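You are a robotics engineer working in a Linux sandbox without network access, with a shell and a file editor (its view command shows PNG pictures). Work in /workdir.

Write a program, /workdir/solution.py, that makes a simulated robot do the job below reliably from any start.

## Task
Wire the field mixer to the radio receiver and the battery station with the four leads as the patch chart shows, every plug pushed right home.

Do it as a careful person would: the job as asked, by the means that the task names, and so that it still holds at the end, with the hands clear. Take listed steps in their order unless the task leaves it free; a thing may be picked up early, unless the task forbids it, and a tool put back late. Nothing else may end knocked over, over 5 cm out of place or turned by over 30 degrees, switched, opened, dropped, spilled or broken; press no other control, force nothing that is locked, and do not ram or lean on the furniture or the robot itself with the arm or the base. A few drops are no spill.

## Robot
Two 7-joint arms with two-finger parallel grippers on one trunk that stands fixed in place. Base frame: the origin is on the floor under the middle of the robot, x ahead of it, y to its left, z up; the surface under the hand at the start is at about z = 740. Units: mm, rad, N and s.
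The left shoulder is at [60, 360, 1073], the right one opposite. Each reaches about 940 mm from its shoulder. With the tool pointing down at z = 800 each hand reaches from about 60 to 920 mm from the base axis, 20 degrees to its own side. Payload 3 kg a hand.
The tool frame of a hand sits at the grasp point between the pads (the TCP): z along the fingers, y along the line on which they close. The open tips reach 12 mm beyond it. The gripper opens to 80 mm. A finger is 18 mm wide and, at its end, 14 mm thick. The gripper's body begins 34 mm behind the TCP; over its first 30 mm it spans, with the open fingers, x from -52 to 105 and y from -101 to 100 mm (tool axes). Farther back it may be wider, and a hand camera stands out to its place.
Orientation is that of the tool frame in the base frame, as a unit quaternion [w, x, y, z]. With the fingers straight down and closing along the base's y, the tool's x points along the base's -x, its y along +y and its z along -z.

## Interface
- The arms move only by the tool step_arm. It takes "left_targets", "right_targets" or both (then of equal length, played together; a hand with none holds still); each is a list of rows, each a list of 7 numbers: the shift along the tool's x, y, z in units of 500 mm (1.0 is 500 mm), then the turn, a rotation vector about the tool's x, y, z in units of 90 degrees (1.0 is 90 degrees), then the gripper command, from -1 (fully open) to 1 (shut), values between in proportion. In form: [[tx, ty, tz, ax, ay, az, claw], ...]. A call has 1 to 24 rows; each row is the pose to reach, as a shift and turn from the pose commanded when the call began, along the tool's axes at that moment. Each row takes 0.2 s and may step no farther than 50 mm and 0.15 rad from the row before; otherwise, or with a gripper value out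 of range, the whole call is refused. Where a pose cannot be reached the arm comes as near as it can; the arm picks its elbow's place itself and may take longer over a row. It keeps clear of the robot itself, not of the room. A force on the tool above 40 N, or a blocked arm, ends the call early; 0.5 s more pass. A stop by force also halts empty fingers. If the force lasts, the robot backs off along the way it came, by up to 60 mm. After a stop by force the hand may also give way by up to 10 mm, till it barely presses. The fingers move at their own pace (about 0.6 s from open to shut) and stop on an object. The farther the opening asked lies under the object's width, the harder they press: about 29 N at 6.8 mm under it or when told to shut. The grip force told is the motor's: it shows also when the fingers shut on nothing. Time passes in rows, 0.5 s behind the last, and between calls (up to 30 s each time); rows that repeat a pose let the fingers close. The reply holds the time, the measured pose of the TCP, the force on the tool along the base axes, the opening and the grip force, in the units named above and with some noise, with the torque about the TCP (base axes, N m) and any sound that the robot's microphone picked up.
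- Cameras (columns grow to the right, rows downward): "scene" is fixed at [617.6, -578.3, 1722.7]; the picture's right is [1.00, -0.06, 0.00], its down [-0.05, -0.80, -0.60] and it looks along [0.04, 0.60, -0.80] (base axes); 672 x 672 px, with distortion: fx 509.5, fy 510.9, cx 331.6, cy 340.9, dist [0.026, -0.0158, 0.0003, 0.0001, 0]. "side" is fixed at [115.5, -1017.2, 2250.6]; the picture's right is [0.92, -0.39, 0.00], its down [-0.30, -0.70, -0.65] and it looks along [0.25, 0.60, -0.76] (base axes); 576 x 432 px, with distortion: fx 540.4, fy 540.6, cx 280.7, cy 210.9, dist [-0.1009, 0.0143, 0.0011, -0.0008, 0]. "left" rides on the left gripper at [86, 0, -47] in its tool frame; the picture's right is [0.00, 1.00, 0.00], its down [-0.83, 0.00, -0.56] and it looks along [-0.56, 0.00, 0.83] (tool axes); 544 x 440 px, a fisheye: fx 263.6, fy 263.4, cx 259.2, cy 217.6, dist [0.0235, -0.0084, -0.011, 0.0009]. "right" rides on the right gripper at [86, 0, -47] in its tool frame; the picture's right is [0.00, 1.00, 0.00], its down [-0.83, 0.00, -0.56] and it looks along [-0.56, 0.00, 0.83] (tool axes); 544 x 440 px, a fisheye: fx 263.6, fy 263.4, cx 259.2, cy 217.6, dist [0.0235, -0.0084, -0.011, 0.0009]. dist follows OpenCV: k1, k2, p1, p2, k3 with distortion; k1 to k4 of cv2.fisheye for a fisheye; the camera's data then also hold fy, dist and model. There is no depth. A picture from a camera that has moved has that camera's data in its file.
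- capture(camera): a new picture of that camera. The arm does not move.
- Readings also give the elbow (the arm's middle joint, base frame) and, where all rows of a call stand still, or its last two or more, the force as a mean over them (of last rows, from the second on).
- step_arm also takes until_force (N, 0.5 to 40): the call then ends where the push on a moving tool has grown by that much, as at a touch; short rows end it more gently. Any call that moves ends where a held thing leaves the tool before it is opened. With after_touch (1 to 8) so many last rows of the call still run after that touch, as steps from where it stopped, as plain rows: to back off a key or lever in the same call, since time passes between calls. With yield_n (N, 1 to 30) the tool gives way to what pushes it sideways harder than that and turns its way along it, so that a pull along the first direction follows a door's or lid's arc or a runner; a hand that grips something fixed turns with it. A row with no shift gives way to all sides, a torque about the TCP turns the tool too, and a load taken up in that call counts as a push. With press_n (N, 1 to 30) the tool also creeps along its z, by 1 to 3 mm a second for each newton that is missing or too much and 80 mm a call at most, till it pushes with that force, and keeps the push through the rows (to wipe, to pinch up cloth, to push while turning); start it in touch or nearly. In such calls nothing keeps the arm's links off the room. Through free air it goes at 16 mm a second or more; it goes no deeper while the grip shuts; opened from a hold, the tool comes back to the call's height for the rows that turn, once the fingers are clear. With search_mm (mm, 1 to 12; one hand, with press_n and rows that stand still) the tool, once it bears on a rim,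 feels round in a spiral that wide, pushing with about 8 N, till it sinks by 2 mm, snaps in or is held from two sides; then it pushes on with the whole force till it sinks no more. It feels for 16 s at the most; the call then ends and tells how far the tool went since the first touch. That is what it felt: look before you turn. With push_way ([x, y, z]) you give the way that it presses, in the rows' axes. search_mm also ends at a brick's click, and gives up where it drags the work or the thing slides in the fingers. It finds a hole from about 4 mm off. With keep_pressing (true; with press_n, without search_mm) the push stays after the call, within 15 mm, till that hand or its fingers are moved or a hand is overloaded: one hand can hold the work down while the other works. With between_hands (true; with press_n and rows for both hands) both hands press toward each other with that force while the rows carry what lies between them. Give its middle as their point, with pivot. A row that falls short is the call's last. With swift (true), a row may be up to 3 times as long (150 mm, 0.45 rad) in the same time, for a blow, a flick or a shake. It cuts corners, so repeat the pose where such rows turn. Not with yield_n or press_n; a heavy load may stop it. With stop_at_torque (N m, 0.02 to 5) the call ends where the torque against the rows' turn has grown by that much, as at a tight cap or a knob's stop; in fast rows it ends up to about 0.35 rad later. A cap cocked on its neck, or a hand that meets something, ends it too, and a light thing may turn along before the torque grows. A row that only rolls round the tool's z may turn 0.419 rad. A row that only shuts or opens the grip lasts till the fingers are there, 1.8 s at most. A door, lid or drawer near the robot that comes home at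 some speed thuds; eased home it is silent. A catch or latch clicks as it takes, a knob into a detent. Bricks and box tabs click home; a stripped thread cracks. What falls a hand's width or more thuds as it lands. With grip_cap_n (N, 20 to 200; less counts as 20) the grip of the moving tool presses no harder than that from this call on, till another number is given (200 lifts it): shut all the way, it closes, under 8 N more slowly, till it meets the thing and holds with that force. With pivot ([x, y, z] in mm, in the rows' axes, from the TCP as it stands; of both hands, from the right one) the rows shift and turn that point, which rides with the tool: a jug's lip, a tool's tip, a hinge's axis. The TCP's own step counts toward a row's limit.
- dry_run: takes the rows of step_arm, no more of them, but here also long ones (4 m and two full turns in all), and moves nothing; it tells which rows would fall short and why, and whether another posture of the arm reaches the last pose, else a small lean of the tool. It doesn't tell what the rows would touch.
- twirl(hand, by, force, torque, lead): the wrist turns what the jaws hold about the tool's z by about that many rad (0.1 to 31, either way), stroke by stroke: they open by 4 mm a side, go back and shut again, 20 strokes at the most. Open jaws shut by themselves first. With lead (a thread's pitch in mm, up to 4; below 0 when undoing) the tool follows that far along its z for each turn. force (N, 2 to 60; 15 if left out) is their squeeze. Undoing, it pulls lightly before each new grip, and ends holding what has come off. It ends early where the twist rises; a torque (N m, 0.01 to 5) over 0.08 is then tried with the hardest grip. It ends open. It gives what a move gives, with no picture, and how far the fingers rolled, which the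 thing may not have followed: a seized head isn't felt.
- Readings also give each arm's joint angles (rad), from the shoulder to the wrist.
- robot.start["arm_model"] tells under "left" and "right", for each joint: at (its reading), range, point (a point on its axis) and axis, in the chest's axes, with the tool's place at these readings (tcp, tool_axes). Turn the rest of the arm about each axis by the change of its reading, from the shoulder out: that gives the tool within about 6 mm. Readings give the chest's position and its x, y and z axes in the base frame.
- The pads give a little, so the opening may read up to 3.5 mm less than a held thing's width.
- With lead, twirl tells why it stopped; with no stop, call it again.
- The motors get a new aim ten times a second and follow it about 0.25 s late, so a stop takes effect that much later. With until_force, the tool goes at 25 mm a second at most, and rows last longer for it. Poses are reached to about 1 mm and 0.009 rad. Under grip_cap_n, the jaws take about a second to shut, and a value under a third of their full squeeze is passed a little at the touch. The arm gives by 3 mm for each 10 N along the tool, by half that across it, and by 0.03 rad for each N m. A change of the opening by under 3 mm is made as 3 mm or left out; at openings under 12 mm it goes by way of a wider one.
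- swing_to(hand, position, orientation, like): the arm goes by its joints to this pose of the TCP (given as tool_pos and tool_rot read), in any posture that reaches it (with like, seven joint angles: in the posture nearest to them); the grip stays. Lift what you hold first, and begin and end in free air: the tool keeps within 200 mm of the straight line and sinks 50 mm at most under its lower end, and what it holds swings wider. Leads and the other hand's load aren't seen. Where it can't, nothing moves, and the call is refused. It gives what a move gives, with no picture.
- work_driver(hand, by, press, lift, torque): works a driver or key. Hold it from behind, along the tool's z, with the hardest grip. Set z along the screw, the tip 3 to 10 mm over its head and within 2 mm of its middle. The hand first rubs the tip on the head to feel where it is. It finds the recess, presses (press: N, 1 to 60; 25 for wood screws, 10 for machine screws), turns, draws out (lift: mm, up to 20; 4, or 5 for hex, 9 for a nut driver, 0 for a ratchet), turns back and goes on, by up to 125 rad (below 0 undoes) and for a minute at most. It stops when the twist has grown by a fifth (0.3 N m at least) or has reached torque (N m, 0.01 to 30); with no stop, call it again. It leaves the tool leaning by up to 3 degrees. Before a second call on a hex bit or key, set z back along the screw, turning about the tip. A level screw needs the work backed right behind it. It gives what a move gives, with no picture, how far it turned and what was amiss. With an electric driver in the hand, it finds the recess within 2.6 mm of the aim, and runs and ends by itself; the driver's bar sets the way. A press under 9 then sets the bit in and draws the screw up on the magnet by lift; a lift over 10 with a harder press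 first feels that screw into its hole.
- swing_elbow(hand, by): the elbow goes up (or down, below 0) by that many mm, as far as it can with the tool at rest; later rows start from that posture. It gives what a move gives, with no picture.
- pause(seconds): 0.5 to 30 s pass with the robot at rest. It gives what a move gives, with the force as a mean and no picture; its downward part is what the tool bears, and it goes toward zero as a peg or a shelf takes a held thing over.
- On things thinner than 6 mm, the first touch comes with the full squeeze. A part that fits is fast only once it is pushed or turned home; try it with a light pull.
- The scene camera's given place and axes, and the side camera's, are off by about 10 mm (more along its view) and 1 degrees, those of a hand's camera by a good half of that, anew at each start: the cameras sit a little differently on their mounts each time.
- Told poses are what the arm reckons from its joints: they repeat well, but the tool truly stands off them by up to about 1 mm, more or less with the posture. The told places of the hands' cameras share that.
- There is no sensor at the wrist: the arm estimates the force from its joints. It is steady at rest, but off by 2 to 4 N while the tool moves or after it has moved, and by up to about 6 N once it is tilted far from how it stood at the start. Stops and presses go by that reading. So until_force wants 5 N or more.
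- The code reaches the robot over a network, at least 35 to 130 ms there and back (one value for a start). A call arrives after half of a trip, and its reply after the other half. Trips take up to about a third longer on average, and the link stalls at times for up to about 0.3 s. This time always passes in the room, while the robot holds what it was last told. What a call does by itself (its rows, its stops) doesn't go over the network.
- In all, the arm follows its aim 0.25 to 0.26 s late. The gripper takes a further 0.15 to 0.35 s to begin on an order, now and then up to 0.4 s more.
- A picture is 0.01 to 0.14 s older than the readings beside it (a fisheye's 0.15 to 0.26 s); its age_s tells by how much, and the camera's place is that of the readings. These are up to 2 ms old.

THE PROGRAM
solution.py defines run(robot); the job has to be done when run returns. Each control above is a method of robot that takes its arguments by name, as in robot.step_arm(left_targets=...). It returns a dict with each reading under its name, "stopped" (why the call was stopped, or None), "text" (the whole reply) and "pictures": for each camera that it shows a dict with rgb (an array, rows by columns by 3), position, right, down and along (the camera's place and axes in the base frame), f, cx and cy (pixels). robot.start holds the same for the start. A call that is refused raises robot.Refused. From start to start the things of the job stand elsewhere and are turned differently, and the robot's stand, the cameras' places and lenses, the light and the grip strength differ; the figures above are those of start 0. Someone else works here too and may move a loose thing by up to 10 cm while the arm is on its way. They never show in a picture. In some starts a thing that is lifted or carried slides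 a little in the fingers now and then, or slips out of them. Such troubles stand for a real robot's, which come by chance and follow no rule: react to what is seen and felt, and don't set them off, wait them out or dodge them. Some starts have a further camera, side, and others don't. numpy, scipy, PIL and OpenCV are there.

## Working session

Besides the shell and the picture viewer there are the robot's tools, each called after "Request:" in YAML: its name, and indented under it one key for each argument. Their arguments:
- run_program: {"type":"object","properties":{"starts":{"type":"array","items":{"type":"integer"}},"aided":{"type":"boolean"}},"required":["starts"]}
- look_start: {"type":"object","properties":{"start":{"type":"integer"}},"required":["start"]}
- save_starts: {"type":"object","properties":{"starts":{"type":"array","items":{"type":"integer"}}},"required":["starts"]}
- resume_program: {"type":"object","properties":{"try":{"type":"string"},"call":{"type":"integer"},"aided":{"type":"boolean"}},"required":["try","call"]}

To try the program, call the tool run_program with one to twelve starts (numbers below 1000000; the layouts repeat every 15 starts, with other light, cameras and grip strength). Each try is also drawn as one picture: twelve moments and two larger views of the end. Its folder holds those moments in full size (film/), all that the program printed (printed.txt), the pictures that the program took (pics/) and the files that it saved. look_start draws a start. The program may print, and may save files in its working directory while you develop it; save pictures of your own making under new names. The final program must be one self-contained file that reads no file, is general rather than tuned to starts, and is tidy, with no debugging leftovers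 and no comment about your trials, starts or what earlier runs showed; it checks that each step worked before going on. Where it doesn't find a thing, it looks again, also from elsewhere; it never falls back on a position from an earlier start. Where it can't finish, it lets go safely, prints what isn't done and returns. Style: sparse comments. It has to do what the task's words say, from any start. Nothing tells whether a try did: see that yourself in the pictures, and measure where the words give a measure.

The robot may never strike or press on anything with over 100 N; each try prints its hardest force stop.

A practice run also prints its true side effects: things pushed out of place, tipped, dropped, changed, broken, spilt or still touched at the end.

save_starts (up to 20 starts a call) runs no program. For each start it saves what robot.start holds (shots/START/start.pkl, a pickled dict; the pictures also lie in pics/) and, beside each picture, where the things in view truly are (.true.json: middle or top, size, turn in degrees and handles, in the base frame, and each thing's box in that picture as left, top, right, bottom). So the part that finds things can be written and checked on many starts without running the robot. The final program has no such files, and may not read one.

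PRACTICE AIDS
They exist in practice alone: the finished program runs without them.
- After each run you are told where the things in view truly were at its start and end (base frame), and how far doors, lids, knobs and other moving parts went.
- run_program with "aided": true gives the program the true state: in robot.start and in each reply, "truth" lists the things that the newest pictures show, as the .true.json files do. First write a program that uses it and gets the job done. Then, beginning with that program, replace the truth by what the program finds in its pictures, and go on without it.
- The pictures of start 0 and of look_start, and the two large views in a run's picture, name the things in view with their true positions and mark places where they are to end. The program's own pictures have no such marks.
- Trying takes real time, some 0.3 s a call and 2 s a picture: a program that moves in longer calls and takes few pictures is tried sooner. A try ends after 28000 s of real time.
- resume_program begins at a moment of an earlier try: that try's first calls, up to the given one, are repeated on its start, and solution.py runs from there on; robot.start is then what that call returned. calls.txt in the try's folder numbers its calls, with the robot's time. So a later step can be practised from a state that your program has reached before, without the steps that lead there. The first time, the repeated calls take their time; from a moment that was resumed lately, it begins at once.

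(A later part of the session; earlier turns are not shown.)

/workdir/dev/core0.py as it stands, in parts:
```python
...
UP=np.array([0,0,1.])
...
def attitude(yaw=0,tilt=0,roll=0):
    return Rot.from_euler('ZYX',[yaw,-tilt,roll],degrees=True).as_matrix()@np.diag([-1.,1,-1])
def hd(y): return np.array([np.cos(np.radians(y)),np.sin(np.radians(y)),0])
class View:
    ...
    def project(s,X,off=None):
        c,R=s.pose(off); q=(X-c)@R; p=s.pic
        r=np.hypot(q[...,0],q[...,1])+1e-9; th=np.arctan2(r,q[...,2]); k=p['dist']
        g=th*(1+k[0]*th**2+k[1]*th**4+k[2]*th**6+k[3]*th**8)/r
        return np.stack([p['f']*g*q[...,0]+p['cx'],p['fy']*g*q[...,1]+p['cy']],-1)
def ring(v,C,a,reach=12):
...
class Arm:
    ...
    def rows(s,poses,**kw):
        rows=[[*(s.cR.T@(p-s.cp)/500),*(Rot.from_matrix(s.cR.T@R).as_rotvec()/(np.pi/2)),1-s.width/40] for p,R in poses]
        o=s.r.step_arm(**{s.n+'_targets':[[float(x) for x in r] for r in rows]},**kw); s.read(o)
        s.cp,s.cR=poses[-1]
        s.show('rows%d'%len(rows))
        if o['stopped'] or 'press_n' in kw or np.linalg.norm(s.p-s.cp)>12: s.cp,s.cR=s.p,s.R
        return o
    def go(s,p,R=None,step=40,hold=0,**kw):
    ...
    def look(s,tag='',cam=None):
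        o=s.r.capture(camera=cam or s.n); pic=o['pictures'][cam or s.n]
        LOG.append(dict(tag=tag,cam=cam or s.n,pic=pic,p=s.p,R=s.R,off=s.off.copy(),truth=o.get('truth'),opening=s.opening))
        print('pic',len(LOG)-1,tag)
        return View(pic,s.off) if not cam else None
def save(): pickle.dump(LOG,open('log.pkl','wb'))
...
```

View /workdir/dev/a.png

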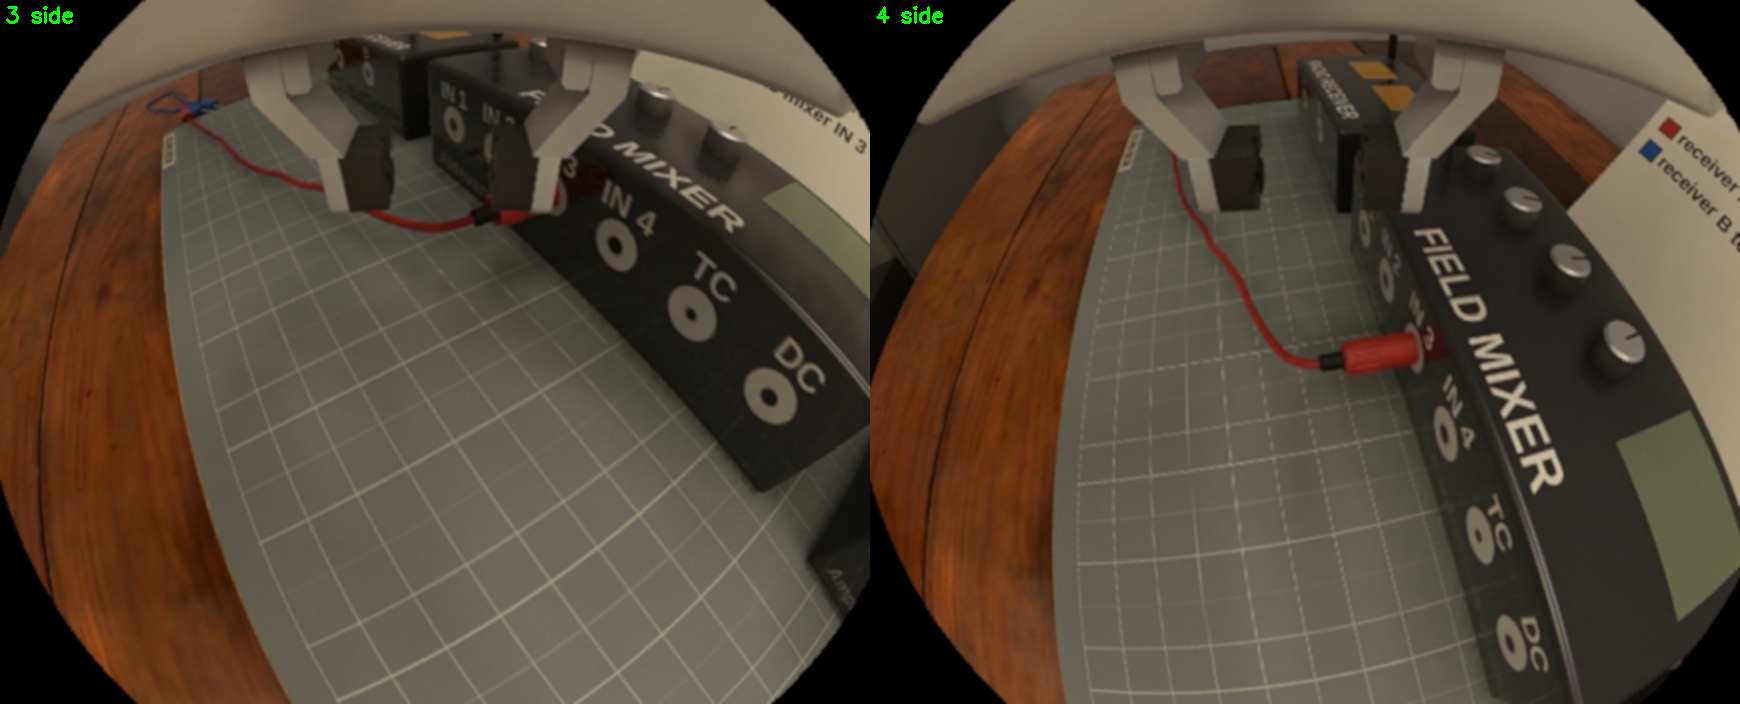

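```bash
cd /workdir; head -4 runs/006_start0/printed.txt; ls runs/006_start0/film; python3 - <<'E'
import cv2,numpy as np,glob
f=sorted(glob.glob('/workdir/runs/006_start0/film/*.png'))
ims=[cv2.imread(x) for x in f]; print(ims[0].shape)
cv2.imwrite('/workdir/dev/b.png',cv2.imread('/workdir/runs/006_start0/film.png'))
E
```

```text
rows6 t 52.1 [617.5 197.8 790.1] err [-5.72 30.02 -7.61] [ 3.26 -5.55  1.45] F [-3.  12.7 -1.1] T [0.42, -0.12, -0.07] op 12.8 29.2 ['stops so far: 1, the hardest at 40 N', 'stopped in row 6 (left hand): the force on the tool passed its limit at 40 N (the readings are from after the stop); the commanded pose is now the measured one']
rows3 t 53.3 [631.2 224.  798.6] err [ 0.28 -4.11  0.89] [ 2.09 -6.19 -0.46] F [ 0.9 -1.8 -2.8] T [0.28, 0.13, 0.01] op 12.8 29.3 ['stops so far: 1, the hardest at 40 N']
# pre [-49.88  -4.12   7.69] F [ 0.83 -1.83 -2.8 ] 12.8 ['stops so far: 1, the hardest at 40 N']
rows2 t 59.3 [647.2 227.6 797.7] err [16.28 -0.51 -0.01] [ 2.76 -5.85 -0.03] F [-2.1 -0.9 -1.7] T [0.07, 0.12, -0.01] op 12.8 28.9 ['the left tool went since the first touch: [11.4, 3.3, -0.9]', 'stops so far: 1, the hardest at 40 N', 'stopped in row 2 (left hand): it sank and bears again, or is held from two sides; the commanded pose is now the measured one']
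00_48s.png
01_59s.png
02_59s.png
03_65s.png
04_71s.png
05_77s.png
06_77s.png
07_83s.png
08_89s.png
09_95s.png
10_95s.png
11_97s.png
(400, 640, 3)
```

View /workdir/dev/b.png

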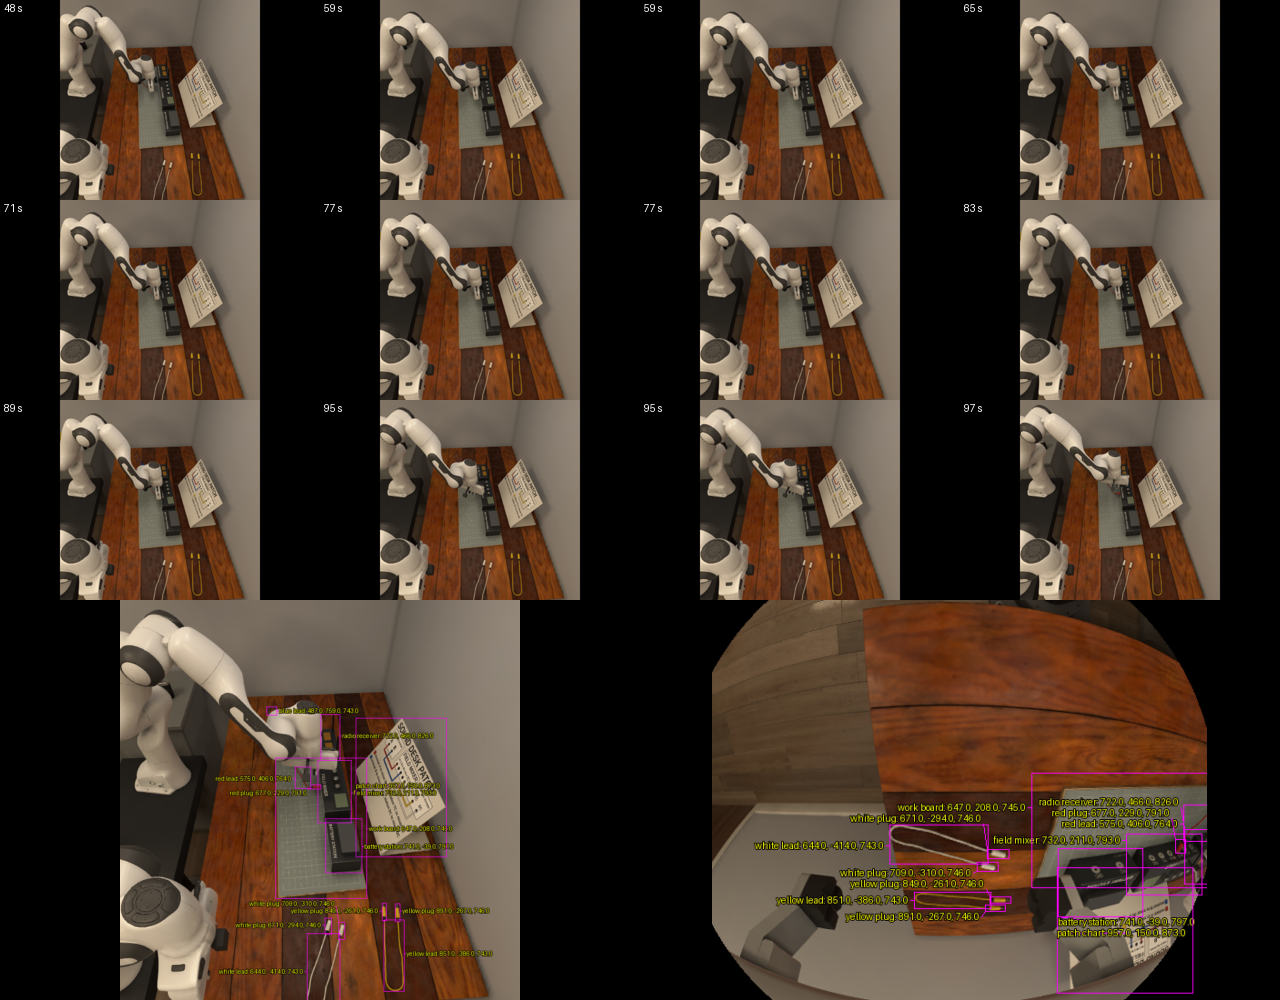

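```bash
cd /workdir; cat dev/core0.py > solution.py; cat >> solution.py <<'E'
def run(robot):
    L=Arm(robot,'left'); L.width=0
    L.off[:]=[-3.97,-3.37,-6.94,*np.radians([-0.11,0.43,-0.53])]
    pan=np.array([681.65,210.04,790.91,2.19]); n=hd(pan[3]); a=hd(pan[3]+90)
    S=pan[:3]+a*100; R=attitude(pan[3],6)
    L.cp=S-n*60+[0,0,7.5]; L.cR=R
    M=np.array([n,a,UP]).T
    def rel(t,A=L): 
        print('#',t,(A.p-S)@M,'F',A.F@M,'T',np.array(A.o[A.n+'_torque'])@M,A.opening,[l for l in A.o['text'].split('\n') if not l.startswith(('t:','left','right','chest'))])
    for u in (100,294.5,224.5):
        S=pan[:3]+a*u; print('# ---',u)
        P=S+[0,0,6.8]
        L.go(P-n*60,R,step=15,hold=2)
        L.go(P-n*50,R,hold=2); rel('pre')
        L.rows([(L.cp,L.cR)]*2,press_n=5,search_mm=5,push_way=[float(x) for x in L.cR.T@n]); rel('search')
        P=L.p.copy(); d0=(P-S)@n
        for d in np.arange(-29,-9,1.5):
            o=L.go(P+n*(d-d0),R,hold=2); rel(d)
            if o['stopped']: break
        L.look('in')
        for d in np.arange(-15,-36,-3):
            o=L.go(P+n*(d-d0),R,hold=2); rel(d)
        L.go(P+n*(-60-d0),R,step=5,hold=2); rel('out'); L.look('out')
    S=pan[:3]+a*294.5
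    P=S+[0,0,6.8+12]
    L.go(P-n*55,R,hold=2)
    for d in np.arange(-44,-28,2):
        o=L.go(P+n*d,R,hold=2); rel(d)
        if o['stopped']: break
    L.go(P-n*90,R,hold=2)
    A=Arm(robot,'right'); A.width=0; S=pan[:3]-a*284.5; P=S-[0,0,0]
    A.go(P-n*100+[0,0,100],attitude(pan[3],10)); A.go(P-n*20,hold=2)
    for d in np.arange(-12,8,2):
        o=A.go(P+n*d,hold=2); rel(d,A)
        if o['stopped']: break
    A.go(P-n*100+[0,0,100])
    save()
E
```

```text
(no output)
```

Request:
resume_program:
  try: "runs/003_start0"
  call: 42
  aided: true

```text
start 0: the program ran to its end; ended at 201 s after 104 calls; force stops 0; side effects: wr red lead a is still touched; picture: runs/007_start0/film.png
truly, at the start (base frame, mm): red lead middle [612.0, 847.0, 743.0]; red plug middle [650.0, 720.0, 747.0], turned 24.0 degrees; red plug middle [688.0, 738.0, 747.0], turned 24.0 degrees; blue lead middle [483.0, 786.0, 743.0]; blue plug middle [537.0, 665.0, 747.0], turned 32.0 degrees; blue plug middle [572.0, 688.0, 747.0], turned 32.0 degrees; yellow lead middle [851.0, -386.0, 743.0]; yellow plug middle [849.0, -261.0, 746.0], turned 173.0 degrees; yellow plug middle [891.0, -267.0, 746.0], turned 173.0 degrees; white lead middle [644.0, -414.0, 743.0]; white plug middle [671.0, -294.0, 746.0], turned 158.0 degrees; white plug middle [709.0, -310.0, 746.0], turned 158.0 degrees; radio receiver middle [722.0, 466.0, 826.0], turned -88.0 degrees; battery station middle [741.0, -38.0, 797.0], turned -88.0 degrees; work board middle [647.0, 208.0, 745.0], turned -88.0 degrees; field mixer middle [732.0, 211.0, 793.0], turned -88.0 degrees
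truly, at the end (base frame, mm): red lead middle [483.0, 552.0, 760.0]; red plug middle [619.0, 499.0, 801.0], turned -96.0 degrees; red plug middle [565.0, 688.0, 748.0], turned 102.0 degrees; blue lead middle [486.0, 758.0, 743.0]; blue plug middle [531.0, 647.0, 747.0], turned 35.0 degrees; blue plug middle [555.0, 637.0, 747.0], turned 26.0 degrees; yellow lead middle [851.0, -386.0, 743.0]; yellow plug middle [849.0, -261.0, 746.0], turned 173.0 degrees; yellow plug middle [891.0, -267.0, 746.0], turned 173.0 degrees; white lead middle [644.0, -414.0, 743.0]; white plug middle [671.0, -294.0, 746.0], turned 158.0 degrees; white plug middle [709.0, -310.0, 746.0], turned 158.0 degrees; radio receiver middle [747.0, 434.0, 826.0], turned -94.0 degrees; battery station middle [750.0, -40.0, 797.0], turned -84.0 degrees; work board middle [648.0, 207.0, 745.0], turned -88.0 degrees; field mixer middle [737.0, 207.0, 793.0], turned -90.0 degrees
-77.5 890.6] err [-0.29  0.57 -0.31] [ 2.19 -9.87 -0.07] F [-3.9 -0.2  0.2] T [-0.02, -0.28, 0.02] op 0.0 23.1 []
rows6 t 188.0 [672.3 -74.8 790.7] err [-0.24  0.22 -0.21] [ 2.19 -9.87 -0.07] F [ 1.3 -0.4 -0.4] T [-0.16, -0.07, 0.0] op 0.0 22.5 []
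rows3 t 189.2 [680.2 -74.9 791.1] err [-0.33 -0.19  0.19] [ 2.19 -9.87 -0.07] F [ 0.6 -1.7  0.7] T [0.15, 0.1, -0.02] op 0.0 22.3 []
# -12 [-12.34  -0.18   0.19] F [ 0.53 -1.72  0.7 ] T [ 0.15  0.09 -0.02] 0.0 []
rows3 t 190.4 [682.2 -75.2 791. ] err [-0.33 -0.57  0.09] [ 2.19 -9.87 -0.07] F [-0.7 -0.3  1.2] T [0.05, 0.01, -0.03] op 0.0 22.9 []
# -10 [-10.35  -0.55   0.09] F [-0.71 -0.27  1.2 ] T [ 0.05  0.01 -0.03] 0.0 []
rows3 t 191.7 [683.1 -74.2 790.3] err [-1.43  0.36 -0.61] [ 2.31 -9.75 -0.08] F [-5.3 -1.5  1.5] T [0.19, 0.21, -0.04] op 0.0 22.6 []
# -8 [-9.41  0.41 -0.61] F [-5.35 -1.3   1.5 ] T [ 0.2   0.2  -0.04] 0.0 []
rows3 t 192.9 [683.  -74.  789.7] err [-3.53  0.48 -1.21] [ 2.32 -9.52 -0.19] F [-10.4  -1.7   1.7] T [0.17, 0.22, 0.0] op 0.0 22.8 []
# -6 [-9.51  0.62 -1.21] F [-10.46  -1.3    1.7 ] T [0.18 0.21 0.  ] 0.0 []
rows3 t 194.1 [683.8 -73.7 788.7] err [-4.72  0.71 -2.21] [ 2.43 -9.29 -0.2 ] F [-14.3  -1.9   2.8] T [0.14, 0.26, 0.01] op 0.0 22.5 []
# -4 [-8.69  0.89 -2.21] F [-14.36  -1.35   2.8 ] T [0.15 0.25 0.01] 0.0 []
rows3 t 195.2 [685.1 -73.7 788.8] err [-5.42  0.63 -2.11] [ 2.43 -9.29 -0.2 ] F [-15.1  -2.6   1. ] T [0.21, 0.17, 0.01] op 0.0 22.9 []
# -2 [-7.4   0.84 -2.11] F [-15.19  -2.02   1.  ] T [0.22 0.16 0.01] 0.0 []
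rows3 t 196.4 [686.7 -74.3 789. ] err [-5.82 -0.05 -1.91] [ 2.44 -9.17 -0.31] F [-17.5  -4.4   0. ] T [0.3, 0.13, 0.07] op 0.0 22.3 []
# 0 [-5.82  0.17 -1.91] F [-17.66  -3.73   0.  ] T [0.3  0.12 0.07] 0.0 []
rows3 t 197.6 [689.1 -73.5 788.8] err [-5.42  0.68 -2.11] [ 2.43 -9.17 -0.19] F [-16.3  -3.4  -0.9] T [0.28, 0.14, 0.05] op 0.0 22.8 []
# 2 [-3.39  0.88 -2.11] F [-16.42  -2.77  -0.9 ] T [0.29 0.13 0.05] 0.0 []
rows3 t 198.8 [690.5 -73.1 789.4] err [-6.02  1.   -1.51] [ 2.66 -9.17 -0.21] F [-16.6  -2.8  -0.8] T [0.16, 0.25, 0.07] op 0.0 22.5 []
# 4 [-1.98  1.23 -1.51] F [-16.69  -2.16  -0.8 ] T [0.17 0.24 0.07] 0.0 []
rows3 t 200.0 [692.6 -73.5 788.8] err [-5.92  0.52 -2.11] [ 2.66 -9.29 -0.22] F [-15.9  -3.8  -0.1] T [0.26, 0.25, 0.09] op 0.0 22.4 []
# 6 [ 0.11  0.75 -2.11] F [-16.03  -3.19  -0.1 ] T [0.27 0.24 0.09] 0.0 []
rows4 t 201.4 [592.8 -78.7 891.6] err [ 0.21 -0.63  0.69] [  2.18 -10.21   0.04] F [ 1.  -0.1 -0.7] T [0.02, -0.03, 0.03] op 0.0 22.2 []
```

```bash
cd /workdir; grep "^#" runs/007_start0/printed.txt | cut -c1-140 | sed -E 's/ +/ /g'
```

```text
# --- 100
# pre [-51.27 -0.01 6.69] F [-0.9 0.03 -1.9 ] T [-0.01 0.04 -0.1 ] 12.8 []
# search [-27.46 -0.42 6.59] F [ 0.11 0.2 -2.4 ] T [-0.04 -0.03 -0.06] 12.8 ['the left tool went since the first touch: [7.2, 0.2, 0.1]
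# -29.0 [-28.46 -0.18 6.59] F [ 2.68 -0.7 -1.4 ] T [-0.05 0. -0.09] 12.8 []
# -27.5 [-28.16 -0.19 6.59] F [-2.21 -0.22 -0.5 ] T [-0.04 0.04 -0.05] 12.8 []
# -26.0 [-27.76 -0.31 6.59] F [-4.9 0.09 0.4 ] T [-0.03 0. -0.05] 12.8 []
# -24.5 [-26.96 -0.24 6.69] F [-7.85 -1.1 0.9 ] T [ 0.13 -0.05 -0.04] 12.8 []
# -23.0 [-26.37 -0.46 6.49] F [-11.43 -0.66 2.1 ] T [ 0.04 -0.15 -0.01] 12.8 []
# -21.5 [-25.66 -0.29 6.59] F [-13.18 -1.9 3.2 ] T [ 0.1 -0.1 -0.09] 12.8 []
# -20.0 [-25.36 -0.3 6.59] F [-14.09 -2.16 3.6 ] T [ 0.09 -0.11 -0.1 ] 12.8 []
# -18.5 [-24.04 0.05 6.39] F [-16.63 -0.36 4.1 ] T [ 0.12 -0.04 -0.08] 12.8 []
# -17.0 [-23.14 0.12 6.49] F [-18.52 2.51 4.1 ] T [ 0.03 -0.03 0. ] 12.8 []
# -15.5 [-21.73 0.46 6.29] F [-17.08 3.36 3.6 ] T [ 0.05 0.14 -0.1 ] 12.8 []
# -14.0 [-19.21 0.97 5.89] F [-18.05 4.39 3.5 ] T [-0.03 0.21 -0.13] 12.8 []
# -12.5 [-18.21 0.93 6.09] F [-19.23 4.74 3.4 ] T [ 0.01 0.13 -0.14] 12.8 []
# -11.0 [-17.1 1.09 5.89] F [-18.56 3.91 4.8 ] T [ 0.13 0.09 -0.25] 12.8 []
# -9.5 [-15.29 1.42 5.89] F [-19.06 4.03 4.6 ] T [ 0.06 0.15 -0.34] 12.8 []
# -15 [-15.29 1.42 5.79] F [-2.58 3.2 0.2 ] T [ 0.09 0.18 -0.35] 12.8 []
# -18 [-15.39 1.42 5.79] F [ 6.19 2.27 -2.3 ] T [ 0.08 0.15 -0.36] 12.8 []
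# -21 [-19.41 0.98 6.09] F [ 5.54 0.99 -1.9 ] T [ 0.09 -0.04 -0.08] 12.8 []
# -24 [-21.7 1.06 5.99] F [ 6.13 0.77 -2.2 ] T [ 0.28 0.18 -0.06] 12.8 []
# -27 [-27.02 0.87 6.19] F [ 1.76 1.63 -2.6 ] T [-0.01 0.06 0.2 ] 12.8 []
# -30 [-30.33 0.59 5.99] F [ 0.36 1.69 -1.3 ] T [-0.04 -0.05 0.13] 12.8 []
# -33 [-32.83 0.59 5.89] F [ 0.08 2.2 -0.8 ] T [ 0.04 -0.19 0.18] 12.8 []
# out [-60.28 -0.16 6.19] F [ 2.75 -1.41 -3.5 ] T [0.38 0.17 0.09] 12.8 []
# --- 294.5
# pre [-50.23 0.09 6.09] F [-0.76 -1.47 -1.2 ] T [ 0.04 -0.12 0. ] 12.8 []
# search [-27.04 7.21 10.89] F [-0.24 1.61 -7. ] T [ 0.04 0.42 -0.03] 12.6 ['the left tool went since the first touch: [6.0, 7.4, 5.5]
# -29.0 [-27.88 6.15 11.99] F [ 0.92 0.57 -9.1 ] T [0.02 0.22 0.02] 12.6 []
# -27.5 [-27.78 6.24 11.89] F [-2.29 0.29 -7.8 ] T [-0.02 0.22 -0.02] 12.6 []
# -26.0 [-26.94 7.11 12.19] F [-7.05 1.57 -5.3 ] T [ 0. 0.12 -0.04] 12.6 []
# -24.5 [-26.21 7.88 12.79] F [-8.92 2.24 -5. ] T [-0.05 0.04 -0.11] 12.6 []
# -23.0 [-24.9 8.33 12.59] F [-8.85 1.54 -4.1 ] T [ 0.16 0.11 -0.23] 12.6 []
# -21.5 [-22.41 7.94 12.09] F [-10.13 2.09 -4.1 ] T [ 0.06 -0.31 -0.15] 12.6 []
# -20.0 [-22.31 7.93 12.49] F [-11.2 2.83 -4.9 ] T [ 0.04 -0.23 -0.22] 12.6 []
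# -18.5 [-19.91 7.74 12.39] F [-10.7 2.71 -3.4 ] T [ 0.02 -0.02 -0.1 ] 12.8 []
# -17.0 [-18.99 8.41 12.99] F [-11.09 3.13 -3.5 ] T [-0.07 0.02 -0.17] 12.8 []
# -15.5 [-15.81 7.69 12.89] F [-7.12 2.27 -5.7 ] T [-0.05 0.16 -0.24] 12.8 []
# -14.0 [-15.61 7.78 12.99] F [-9.39 3.16 -4.8 ] T [-0.06 0.16 -0.3 ] 12.8 []
# -12.5 [-14.88 8.45 13.59] F [-11.97 3.56 -4. ] T [-0.06 0.15 -0.39] 12.8 []
# -11.0 [-12.12 7.44 13.29] F [-8.61 2.63 -5.1 ] T [-0.16 -0. -0.13] 12.8 []
# -9.5 [-11.59 8.32 12.99] F [-12.63 2.08 -3.5 ] T [ 0.05 0.01 -0.15] 12.8 []
# -15 [-13.8 5.51 12.49] F [-0.06 1.1 -6.2 ] T [-0.06 -0.08 -0.06] 12.8 []
# -18 [-15.86 3.88 11.29] F [ 4.51 -2.37 -9. ] T [-0.13 -0.01 -0.08] 12.8 []
# -21 [-18.47 3.58 11.09] F [ 7.53 -2.09 -9.9 ] T [-0.28 0.22 -0.14] 12.8 []
# -24 [-20.88 3.38 11.29] F [ 8.6 -2.73 -7.7 ] T [-0.08 0.19 0.01] 12.6 []
# -27 [-23.38 3.37 11.49] F [ 7.35 -4.08 -7.8 ] T [-0.04 -0.04 -0.12] 12.6 []
# -30 [-26.08 3.57 11.89] F [ 7.52 -4.89 -8.4 ] T [ 0.2 -0.03 -0.07] 12.6 []
# -33 [-29.39 3.4 12.59] F [ 7.25 -3.98 -7.9 ] T [ 0.16 0.19 -0.25] 12.6 []
# out [-55.29 3.89 13.19] F [10.77 -3.51 -4.5 ] T [ 0.06 -0. -0.03] 12.8 []
# --- 224.5
# pre [-55.47 8.85 8.29] F [-16.44 17.64 -1.5 ] T [0.34 0.3 0.87] 23.0 []
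# search [-59.77 22.12 8.89] F [-5.94 4.43 -1.2 ] T [0.17 0.08 0.27] 15.8 ['the left tool went since the first touch: [-4.8, 13.2, 0.4]'
# -29.0 [-32.11 28.27 8.09] F [-14.09 16.25 -1. ] T [0.2 0.14 0.53] 15.1 []
# -27.5 [-31.01 28.43 8.19] F [-15.18 16.39 -1. ] T [0.25 0.04 0.58] 15.0 []
# -26.0 [-29.9 28.69 8.19] F [-14.36 16.96 -1.8 ] T [0.25 0.04 0.62] 14.8 []
# -24.5 [-27.38 29.19 8.39] F [-14.89 16.28 -1.3 ] T [0.55 0.07 0.61] 14.6 []
# -23.0 [-26.46 29.46 8.69] F [-14.43 17.86 -1.4 ] T [0.33 0.14 0.58] 14.5 []
# -21.5 [-24.96 29.6 8.69] F [-16.4 18.64 -0.8 ] T [ 0.29 -0.17 0.62] 14.3 []
# -20.0 [-24.76 29.59 8.59] F [-18.46 19.62 1.1 ] T [ 0.3 -0.14 0.63] 14.3 []
# -18.5 [-22.23 30.2 8.29] F [-17.35 20.08 2. ] T [ 0.33 -0.22 0.55] 13.9 []
# -17.0 [-20.42 30.63 8.49] F [-15.92 20.72 0.5 ] T [ 0.18 -0.02 0.66] 13.8 []
# -15.5 [-18.31 30.85 8.29] F [-13.51 20.83 -1.1 ] T [0.25 0.16 0.66] 13.6 []
# -14.0 [-18.01 30.83 8.39] F [-15.81 20.92 -0.7 ] T [0.27 0.18 0.62] 13.6 []
# -12.5 [-16.3 30.97 8.59] F [-16.77 21.96 0.7 ] T [0.27 0.14 0.7 ] 13.4 []
# -11.0 [-13.77 31.57 8.49] F [-13.82 20.64 -2.5 ] T [0.34 0.18 0.54] 13.1 []
# -9.5 [-12.87 31.64 8.29] F [-14.26 22.16 -1.1 ] T [0.36 0.22 0.53] 12.9 []
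# -15 [-12.87 31.64 8.39] F [ 2.36 22.43 -4.8 ] T [0.19 0.3 0.51] 12.9 []
# -18 [-14.72 30.41 9.09] F [ 5.78 20.39 -5.1 ] T [0.28 0.34 0.57] 13.3 []
# -21 [-16.56 29.48 9.59] F [ 5.55 19.6 -4.4 ] T [ 0.26 -0.08 0.56] 13.4 []
# -24 [-19.3 28.48 9.79] F [ 8.12 16. -4.1 ] T [0.25 0.01 0.63] 13.8 []
# -27 [-23.84 27.46 9.89] F [ 3.11 13.29 -2.5 ] T [ 0.04 -0.03 0.78] 13.9 []
# -30 [-26.91 25.57 10.09] F [ 5.49 12.7 -3. ] T [-0.04 0.13 0.69] 14.5 []
# -33 [-30.23 25.2 9.79] F [ 3.64 11.37 -1.8 ] T [0.04 0.1 0.61] 14.3 []
# out [-58.39 18.87 8.89] F [ 1.41 0.35 -3.4 ] T [0.01 0.03 0. ] 12.8 []
# -44 [-44.61 -2.22 17.09] F [-7.12 2.27 -2. ] T [-0.03 -0.01 0.15] 12.8 []
# -42 [-42.13 -2.62 16.79] F [-8.52 2.23 -1.6 ] T [ 0.01 -0.19 0.07] 12.8 []
# -40 [-40.21 -2.19 16.79] F [-7.76 1.3 -1.9 ] T [ 0.03 -0.1 0.01] 12.8 []
# -38 [-38.11 -2.37 16.59] F [-6.63 2.05 -2.8 ] T [-0.06 0.04 0.05] 12.8 []
# -36 [-36.21 -2.34 17.29] F [-5.34 1.61 -3.2 ] T [-0.04 0.07 0.04] 12.9 []
# -34 [-34.31 -2.22 17.09] F [-6.76 1.26 -2.8 ] T [-0. -0.11 0.14] 12.9 []
# -32 [-31.9 -2.11 16.79] F [-8.09 3.11 -1.3 ] T [-0.12 -0.16 0.2 ] 12.9 []
# -30 [-30.49 -1.96 17.09] F [-8.84 1.84 -1.1 ] T [-0.01 -0.2 0.24] 12.9 []
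# -12 [-12.34 -0.18 0.19] F [ 0.53 -1.72 0.7 ] T [ 0.15 0.09 -0.02] 0.0 []
# -10 [-10.35 -0.55 0.09] F [-0.71 -0.27 1.2 ] T [ 0.05 0.01 -0.03] 0.0 []
# -8 [-9.41 0.41 -0.61] F [-5.35 -1.3 1.5 ] T [ 0.2 0.2 -0.04] 0.0 []
# -6 [-9.51 0.62 -1.21] F [-10.46 -1.3 1.7 ] T [0.18 0.21 0. ] 0.0 []
# -4 [-8.69 0.89 -2.21] F [-14.36 -1.35 2.8 ] T [0.15 0.25 0.01] 0.0 []
# -2 [-7.4 0.84 -2.11] F [-15.19 -2.02 1. ] T [0.22 0.16 0.01] 0.0 []
# 0 [-5.82 0.17 -1.91] F [-17.66 -3.73 0. ] T [0.3 0.12 0.07] 0.0 []
# 2 [-3.39 0.88 -2.11] F [-16.42 -2.77 -0.9 ] T [0.29 0.13 0.05] 0.0 []
# 4 [-1.98 1.23 -1.51] F [-16.69 -2.16 -0.8 ] T [0.17 0.24 0.07] 0.0 []
# 6 [ 0.11 0.75 -2.11] F [-16.03 -3.19 -0.1 ] T [0.27 0.24 0.09] 0.0 []
```

```bash
cd /workdir; cat >> dev/core0.py <<'E'
def onplane(v,m,C,a):
    f=least_squares(lambda x:v.project(C+x[0]*a+x[1]*UP)-m,[0,0]); return C+f.x[0]*a+f.x[1]*UP
E
cat dev/core0.py > solution.py; cat >> solution.py <<'E'
def run(robot):
    L=Arm(robot,'left'); L.width=0
    L.off[:]=[-3.97,-3.37,-6.94,*np.radians([-0.11,0.43,-0.53])]
    pan=np.array([681.65,210.04,790.91,2.19]); n=hd(pan[3]); a=hd(pan[3]+90)
    S=pan[:3]+a*100; R=attitude(pan[3],6)
    L.cp=S-n*60+[0,0,7.5]; L.cR=R
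    M=np.array([n,a,UP]).T
    def rel(t,A=L): 
        print('#',t,(A.p-S)@M,'F',A.F@M,'T',np.array(A.o[A.n+'_torque'])@M,A.opening,[l[:50] for l in A.o['text'].split('\n') if not l.startswith(('t:','left','right','chest'))])
    for u in (100,294.5):
        S=pan[:3]+a*u; print('# ---',u)
        L.go(S-n*75+[0,0,0],R,step=15,hold=3); v=L.look('ring'); m=ring(v,S,a)
        if m is not None:
            S2=onplane(v,m,S,a); print('# ring',(S2-S)@M); S=S2
        off=np.array([0,0,6.8])
        L.go(S+off-n*50,R,hold=2); rel('pre')
        L.go(S+off-n*36,R,step=2,until_force=5); rel('in')
        if L.o['stopped']:
            L.go(S+off-n*50+[0,0,.8],R,hold=2); L.go(S+off-n*36+[0,0,.8],R,step=2,until_force=5); rel('in')
        off=L.p-S; off-=n*(off@n)
        C=S+off-[0,0,6.8]; off=np.array([0,0,6.8])
        def pose(d,ang):
            Q=Rot.from_rotvec(n*np.radians(ang)).as_matrix(); return C+n*d+Q@off,Q@R
        for d in np.arange(-33,-12,1.):
            A=12 if d<-19 else 4
            o=L.rows([pose(d,x*A) for x in (.5,1,.5,0,-.5,-1,-.5,0)]); rel(d)
            if o['stopped'] or 'snap' in o['text']: break
        L.look('in')
        if u>200: break
        for d in np.arange(-15,-36,-2):
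            o=L.rows([pose(d,0)]*2); rel(d)
        L.go(C+off-n*75,R,step=5,hold=2); rel('out'); L.look('out')
    save()
E
```

```text
(no output)
```

Request:
resume_program:
  try: "runs/003_start0"
  call: 42
  aided: true

```text
start 0: the program ran to its end; ended at 168 s after 65 calls; force stops 0; side effects: wr red lead a is still touched; picture: runs/008_start0/film.png
truly, at the start (base frame, mm): red lead middle [612.0, 847.0, 743.0]; red plug middle [650.0, 720.0, 747.0], turned 24.0 degrees; red plug middle [688.0, 738.0, 747.0], turned 24.0 degrees; blue lead middle [483.0, 786.0, 743.0]; blue plug middle [537.0, 665.0, 747.0], turned 32.0 degrees; blue plug middle [572.0, 688.0, 747.0], turned 32.0 degrees; yellow lead middle [851.0, -386.0, 743.0]; yellow plug middle [849.0, -261.0, 746.0], turned 173.0 degrees; yellow plug middle [891.0, -267.0, 746.0], turned 173.0 degrees; white lead middle [644.0, -414.0, 743.0]; white plug middle [671.0, -294.0, 746.0], turned 158.0 degrees; white plug middle [709.0, -310.0, 746.0], turned 158.0 degrees; radio receiver middle [722.0, 466.0, 826.0], turned -88.0 degrees; battery station middle [741.0, -38.0, 797.0], turned -88.0 degrees; work board middle [647.0, 208.0, 745.0], turned -88.0 degrees; field mixer middle [732.0, 211.0, 793.0], turned -88.0 degrees
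truly, at the end (base frame, mm): red lead middle [507.0, 545.0, 758.0]; red plug middle [661.0, 504.0, 791.0], turned 159.0 degrees; blue lead middle [486.0, 758.0, 743.0]; blue plug middle [531.0, 647.0, 747.0], turned 35.0 degrees; blue plug middle [555.0, 637.0, 747.0], turned 30.0 degrees; yellow lead middle [851.0, -386.0, 743.0]; yellow plug middle [849.0, -261.0, 746.0], turned 173.0 degrees; yellow plug middle [891.0, -267.0, 746.0], turned 173.0 degrees; white lead middle [644.0, -414.0, 743.0]; white plug middle [671.0, -294.0, 746.0], turned 158.0 degrees; white plug middle [709.0, -310.0, 746.0], turned 158.0 degrees; radio receiver middle [723.0, 466.0, 826.0], turned -88.0 degrees; work board middle [647.0, 208.0, 745.0], turned -88.0 degrees; field mixer middle [732.0, 211.0, 793.0], turned -88.0 degrees
p 12.8 29.3 []
# -24.0 [-25.42  -0.47   6.14] F [-0.79  0.33 -1.8 ] T [ 0.01 -0.15 -0.06] 12.8 []
rows8 t 146.1 [646.4 503.4 797.5] err [-1.01 -0.02 -0.2 ] [ 2.18 -6.2   0.11] F [-0.3  4.9 -1.2] T [-0.14, 0.16, 0.09] op 12.8 29.1 []
# -23.0 [-24.01  -0.33   6.34] F [-0.11  4.91 -1.2 ] T [-0.13  0.17  0.09] 12.8 []
rows8 t 148.3 [647.  503.5 797.2] err [-1.41  0.04 -0.5 ] [ 2.08 -6.3  -0.23] F [-1.4 -1.4 -1.6] T [0.18, 0.12, 0.03] op 12.8 28.9 []
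# -22.0 [-23.41  -0.25   6.04] F [-1.45 -1.35 -1.6 ] T [0.18 0.11 0.03] 12.8 []
rows8 t 150.6 [648.  503.6 797.4] err [-1.41  0.11 -0.3 ] [ 2.3  -6.19 -0.01] F [-2.5 -0.3  0.6] T [-0.19, -0.02, 0.11] op 12.8 29.2 []
# -21.0 [-22.41  -0.19   6.24] F [-2.51 -0.2   0.6 ] T [-0.19 -0.01  0.11] 12.8 []
rows8 t 152.8 [648.8 503.7 797.7] err [-1.61  0.17  0.  ] [ 2.3  -6.19 -0.01] F [-2.9 -0.1 -1.4] T [-0.21, 0.01, -0.07] op 12.6 29.0 []
# -20.0 [-21.6   -0.12   6.54] F [-2.9   0.01 -1.4 ] T [-0.21  0.02 -0.07] 12.6 []
rows8 t 155.0 [649.2 504.  797.6] err [-2.21  0.43 -0.1 ] [ 1.96 -6.08 -0.22] F [-1.9 -0.3  0.2] T [0.18, 0.19, 0.15] op 12.6 28.8 []
# -19.0 [-21.19   0.17   6.44] F [-1.91 -0.23  0.2 ] T [0.19 0.18 0.15] 12.6 []
rows8 t 157.2 [649.6 503.8 797.6] err [-2.81  0.19 -0.1 ] [ 2.3  -6.08 -0.01] F [-5.8 -0.1 -0.7] T [0.01, 0.03, 0.0] op 12.6 29.2 []
# -18.0 [-20.8   -0.05   6.44] F [-5.8   0.12 -0.7 ] T [0.01 0.03 0.  ] 12.6 []
rows8 t 159.4 [650.4 503.9 797.7] err [-3.01  0.25  0.  ] [ 2.19 -6.08 -0.23] F [-6.9 -0.7  0.6] T [0.02, -0.09, 0.12] op 12.6 28.8 []
# -17.0 [-20.     0.02   6.54] F [-6.92 -0.44  0.6 ] T [ 0.02 -0.09  0.12] 12.6 []
rows8 t 161.6 [651.1 503.8 797.7] err [-3.31  0.12  0.  ] [ 2.18 -5.97  0.  ] F [-6.1 -0.8  0.5] T [-0.04, 0.18, -0.06] op 12.6 29.1 []
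# -16.0 [-19.3   -0.11   6.54] F [-6.13 -0.57  0.5 ] T [-0.03  0.18 -0.06] 12.6 []
rows8 t 163.8 [651.8 503.7 797.7] err [-3.61 -0.02  0.  ] [ 2.18 -6.08 -0.  ] F [-11.3  -1.1  -0.4] T [-0.08, -0.23, -0.15] op 12.6 29.2 []
# -15.0 [-18.61  -0.23   6.54] F [-11.33  -0.67  -0.4 ] T [-0.09 -0.23 -0.15] 12.6 []
rows8 t 165.9 [653.6 504.1 797.8] err [-2.81  0.34  0.1 ] [ 2.19 -6.08 -0.12] F [-6.6 -2.7 -0.8] T [0.04, 0.07, 0.12] op 12.6 29.9 []
# -14.0 [-16.79   0.1    6.64] F [-6.7  -2.45 -0.8 ] T [0.04 0.07 0.12] 12.6 []
rows8 t 168.2 [655.2 503.9 797.7] err [-2.21  0.1   0.  ] [ 1.96 -5.96 -0.1 ] F [-6.9 -0.8 -0.3] T [0.15, -0.05, -0.08] op 12.6 28.9 []
# -13.0 [-15.2   -0.16   6.54] F [-6.93 -0.54 -0.3 ] T [ 0.15 -0.06 -0.08] 12.6 []
pic 4 in
```

```bash
cd /workdir; grep "^#" runs/008_start0/printed.txt | cut -c1-140 | sed -E 's/ +/ /g'
```

```text
# --- 100
# ring [ 0. -0.08 -0.13]
# pre [-51.25 0.37 6.72] F [-0.46 -1.58 -0.7 ] T [ 0.18 -0.2 -0.14] 12.8 []
# in [-37.67 -0.34 6.42] F [-1.01 -0.16 -1.6 ] T [ 0.15 -0.21 0.03] 12.8 []
# -33.0 [-34.96 -0.05 5.82] F [-3.67 -1.86 -0.3 ] T [ 0.02 -0.17 -0.1 ] 12.8 []
# -32.0 [-34.86 0.05 5.62] F [-4.07 0.96 0.1 ] T [ 0.02 0.06 -0.03] 12.8 []
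# -31.0 [-33.66 -0.1 5.52] F [-1.94 1.58 -2.9 ] T [0.14 0.25 0.16] 12.8 []
# -30.0 [-32.87 -0.43 5.72] F [-2.7 2.71 -2.5 ] T [-0. -0.28 0.21] 12.8 []
# -29.0 [-32.36 -0.05 5.72] F [-7.31 2.38 -1.3 ] T [ 0.15 -0.1 0.04] 12.8 []
# -28.0 [-29.96 -0.24 6.12] F [-3.31 -2.78 -0.6 ] T [ 0.06 0.01 -0.15] 12.8 []
# -27.0 [-28.65 0.01 6.32] F [-1.73 -0.83 -0.9 ] T [-0.13 -0.02 -0.08] 12.8 []
# -26.0 [-27.65 -0.03 6.32] F [-0.77 -1.77 -0.5 ] T [-0.06 0.04 0.15] 12.8 []
# -25.0 [-26.75 0.04 6.52] F [-0.56 -1.48 -2.6 ] T [-0.06 0.23 -0.11] 12.8 []
# -24.0 [-25.75 -0.1 6.62] F [-3.86 1.05 0.2 ] T [-0.06 0.17 0.13] 12.8 []
# -23.0 [-25.25 -0.12 6.42] F [-4.71 -0.22 -0.4 ] T [ 0.16 0.07 -0.11] 12.8 []
# -22.0 [-24.75 0.06 6.52] F [-6.37 -1.66 -0.2 ] T [-0.02 0.08 -0.1 ] 12.8 []
# -21.0 [-23.65 0.02 6.22] F [-4.41 -0.13 0.4 ] T [ 0.15 0.03 -0.06] 12.8 []
# -20.0 [-23.05 -0.1 6.22] F [-8. -2.5 -0.7] T [ 0.08 0.15 -0.15] 12.8 []
# -19.0 [-22.56 -0.32 6.32] F [-8.54 -0.97 2.2 ] T [0.1 0.26 0.08] 12.8 []
# -18.0 [-22.25 -0.13 6.42] F [-8.98 -1.96 2.2 ] T [ 0.1 -0.02 -0.02] 12.8 []
# -17.0 [-21.56 -0.26 6.32] F [-11.56 -1.46 1.6 ] T [ 0.09 0.1 -0.02] 12.8 []
# -16.0 [-19.35 -0.14 6.72] F [-7.06 -1.43 -0.6 ] T [ 0.08 0.01 -0.16] 12.8 []
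# -15.0 [-18.15 -0.09 6.42] F [-6.53 -0.55 0.4 ] T [-0.08 0.17 -0.19] 12.8 []
# -14.0 [-17.04 0.07 6.52] F [-7.21 -0.02 1.1 ] T [ 0.12 -0.02 0.13] 12.8 []
# -13.0 [-15.95 -0.07 6.52] F [-7.36 -1.52 0. ] T [-0.04 -0.07 0.05] 12.8 []
# -15 [-15.95 -0.07 6.52] F [-0.49 -2.38 -1.9 ] T [-0.02 -0.02 0. ] 12.8 []
# -17 [-16.05 -0.07 6.52] F [ 5.4 -2.71 -3.8 ] T [-0.04 -0.06 -0.04] 12.8 []
# -19 [-17.25 -0.13 6.52] F [ 9.37 -0.96 -4.1 ] T [-0.05 0.12 -0.09] 12.8 []
# -21 [-20.15 -0.11 6.62] F [ 8.7 -0.23 -2.9 ] T [-0.05 0.14 -0.08] 12.8 []
# -23 [-23.86 -0.27 6.52] F [ 2.04 -1.58 -2.4 ] T [ 0.31 0.08 -0.03] 12.8 []
# -25 [-25.55 -0.01 6.52] F [ 4.22 -2.16 -1.2 ] T [ 0.27 0.16 -0.14] 12.8 []
# -27 [-27.85 -0.02 6.62] F [ 2.64 -1.5 -3. ] T [ 0.07 -0.05 -0.17] 12.8 []
# -29 [-30.67 -0.31 6.42] F [-0.15 -1.4 -1.2 ] T [ 0.07 -0.04 -0.04] 12.8 []
# -31 [-32.45 0.26 6.52] F [ 2.26 -1.09 -1.3 ] T [0.03 0.1 0.18] 12.8 []
# -33 [-34.25 0.22 6.32] F [ 1.41 -2.26 -2.2 ] T [0.08 0.01 0.11] 12.8 []
# -35 [-36.56 -0.09 6.12] F [ 0.21 0.19 -0.9 ] T [-0.14 -0.2 0.03] 12.8 []
# out [-76.31 -0.47 5.32] F [ 2.14 1.12 -1.1 ] T [ 0.02 0.19 -0.13] 12.8 []
# --- 294.5
# ring [-0. 0.32 0.25]
# pre [-50.81 0.2 6.34] F [-0.06 -1.6 -1.5 ] T [0.21 0.1 0.05] 12.8 []
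# in [-36.52 -0.35 6.54] F [-0.27 -1.89 -2.1 ] T [ 0.17 -0.08 -0.03] 12.8 []
# -33.0 [-33.8 0.15 5.74] F [ 0.35 -1.41 -2.2 ] T [ 0.15 -0.01 -0.22] 12.8 []
# -32.0 [-32.7 0.21 5.54] F [-0.44 -1.08 -2.5 ] T [ 0.16 0. -0.09] 12.8 []
# -31.0 [-32.4 0.2 5.64] F [ 0.26 -1.01 -3.6 ] T [ 0.18 -0.02 0.03] 12.8 []
# -30.0 [-31.51 -0.04 5.24] F [-0.75 -1.37 -5.6 ] T [-0.04 0.22 -0.27] 12.8 []
# -29.0 [-30.81 -0.17 5.64] F [-1.59 0.26 -5.8 ] T [-0.17 0.1 -0.01] 12.8 []
# -28.0 [-30.31 0.01 5.64] F [-3.53 -0.67 -3. ] T [ 0.16 0.26 -0.19] 12.8 []
# -27.0 [-28.7 0.15 6.44] F [ 0.41 0.28 -1.5 ] T [ 0.14 0.22 -0.01] 12.8 []
# -26.0 [-27.6 0.01 6.24] F [-3.26 -1.58 -2.8 ] T [0.18 0.07 0.11] 12.8 []
# -25.0 [-25.91 -0.15 6.14] F [-0.7 -0.07 -2.9 ] T [0.17 0.08 0.02] 12.8 []
# -24.0 [-25.42 -0.47 6.14] F [-0.79 0.33 -1.8 ] T [ 0.01 -0.15 -0.06] 12.8 []
# -23.0 [-24.01 -0.33 6.34] F [-0.11 4.91 -1.2 ] T [-0.13 0.17 0.09] 12.8 []
# -22.0 [-23.41 -0.25 6.04] F [-1.45 -1.35 -1.6 ] T [0.18 0.11 0.03] 12.8 []
# -21.0 [-22.41 -0.19 6.24] F [-2.51 -0.2 0.6 ] T [-0.19 -0.01 0.11] 12.8 []
# -20.0 [-21.6 -0.12 6.54] F [-2.9 0.01 -1.4 ] T [-0.21 0.02 -0.07] 12.6 []
# -19.0 [-21.19 0.17 6.44] F [-1.91 -0.23 0.2 ] T [0.19 0.18 0.15] 12.6 []
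# -18.0 [-20.8 -0.05 6.44] F [-5.8 0.12 -0.7 ] T [0.01 0.03 0. ] 12.6 []
# -17.0 [-20. 0.02 6.54] F [-6.92 -0.44 0.6 ] T [ 0.02 -0.09 0.12] 12.6 []
# -16.0 [-19.3 -0.11 6.54] F [-6.13 -0.57 0.5 ] T [-0.03 0.18 -0.06] 12.6 []
# -15.0 [-18.61 -0.23 6.54] F [-11.33 -0.67 -0.4 ] T [-0.09 -0.23 -0.15] 12.6 []
# -14.0 [-16.79 0.1 6.64] F [-6.7 -2.45 -0.8 ] T [0.04 0.07 0.12] 12.6 []
# -13.0 [-15.2 -0.16 6.54] F [-6.93 -0.54 -0.3 ] T [ 0.15 -0.06 -0.08] 12.6 []
```

```bash
cd /workdir; python3 - <<'E'
import pickle,cv2,numpy as np
ims=[]
for r in ('008','005','006'):
    M=pickle.load(open(f'/workdir/runs/{r}_start0/log.pkl','rb'))
    for i,e in enumerate(M[:5]):
        T={t['name']+str(k):t for k,t in enumerate(e['truth'])}
        pl=[t for t in e['truth'] if t['name']=='red plug' and t['centre'][2]>770]
        print(r,i,e['tag'],e['p'],[(np.round(np.array(t['centre'])-e['p'],1),t['tilt']) for t in pl],[(t['centre'],t['yaw']) for t in e['truth'] if t['name'] in('field mixer','radio receiver')])
        if r=='008': ims.append(e['pic']['rgb'][::-1,::-1,::-1][20:170,225:325])
im=np.hstack(ims).astype(np.float32); im=(255*(im/160).clip(0,1)**.7).astype(np.uint8)
cv2.imwrite('/workdir/dev/b.png',cv2.resize(im,None,fx=3.4,fy=3.4,interpolation=cv2.INTER_CUBIC))
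E
```

```text
008 0 ring [601.5 307.2 790.9] [(array([11.5,  0.8, -6.9]), 91)] [([732.0, 211.0, 793.0], -88.0), ([722.0, 466.0, 826.0], -88.0)]
008 1 in [661.9 309.2 797.3] [(array([ 8.1, -0.2, -6.3]), 91)] [([732.0, 211.0, 793.0], -88.0), ([723.0, 466.0, 826.0], -88.0)]
008 2 out [601.6 306.5 796.1] [(array([ 8.4,  0.5, -6.1]), 90)] [([732.0, 211.0, 793.0], -88.0), ([723.0, 466.0, 826.0], -88.0)]
008 3 ring [594.3 501.8 790. ] [(array([ 7.7,  0.2, -7. ]), 90)] [([723.0, 466.0, 826.0], -88.0), ([732.0, 211.0, 793.0], -88.0)]
008 4 in [655.2 503.9 797.7] [(array([ 5.8,  0.1, -6.7]), 91)] [([723.0, 466.0, 826.0], -88.0), ([732.0, 211.0, 793.0], -88.0)]
005 0 s [653.2 309.1 798.5] [(array([ 9.8, -0.1, -7.5]), 90)] [([732.0, 211.0, 793.0], -88.0), ([722.0, 466.0, 826.0], -88.0)]
005 1 b [613.6 307.6 798.9] [(array([ 9.4,  0.4, -7.9]), 90)] [([732.0, 211.0, 793.0], -88.0), ([722.0, 466.0, 826.0], -88.0)]
005 2 s [653.7 308.4 798.6] [(array([ 9.3,  0.6, -7.6]), 90)] [([732.0, 211.0, 793.0], -88.0), ([722.0, 466.0, 826.0], -88.0)]
005 3 b [614.  306.8 798.4] [(array([10. ,  0.2, -7.4]), 91)] [([732.0, 211.0, 793.0], -88.0), ([722.0, 466.0, 826.0], -88.0)]
005 4 in [664.8 311.6 797.3] [(array([ 7.2, -0.6, -6.3]), 91)] [([736.0, 211.0, 793.0], -91.0), ([723.0, 466.0, 826.0], -88.0)]
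006 0 in [666.3 228.7 798. ] [(array([10.7,  0.3, -7. ]), 90)] [([732.0, 211.0, 793.0], -88.0), ([722.0, 466.0, 826.0], -88.0)]
006 1 open [666.2 228.8 798. ] [(array([10.8,  0.2, -7. ]), 90)] [([732.0, 211.0, 793.0], -88.0), ([722.0, 466.0, 826.0], -88.0)]
006 2 up [667.2 228.9 837.9] [(array([  9.8,   0.1, -46.9]), 90)] [([732.0, 211.0, 793.0], -88.0), ([722.0, 466.0, 826.0], -88.0)]
006 3 side [613.  197.4 841.1] [(array([ 64. ,  31.6, -50.1]), 90)] [([732.0, 211.0, 793.0], -88.0), ([722.0, 466.0, 826.0], -88.0)]
006 4 side [641.5 229.  881.4] [(array([ 35.5,   0. , -90.4]), 90)] [([732.0, 211.0, 793.0], -88.0), ([722.0, 466.0, 826.0], -88.0)]
```

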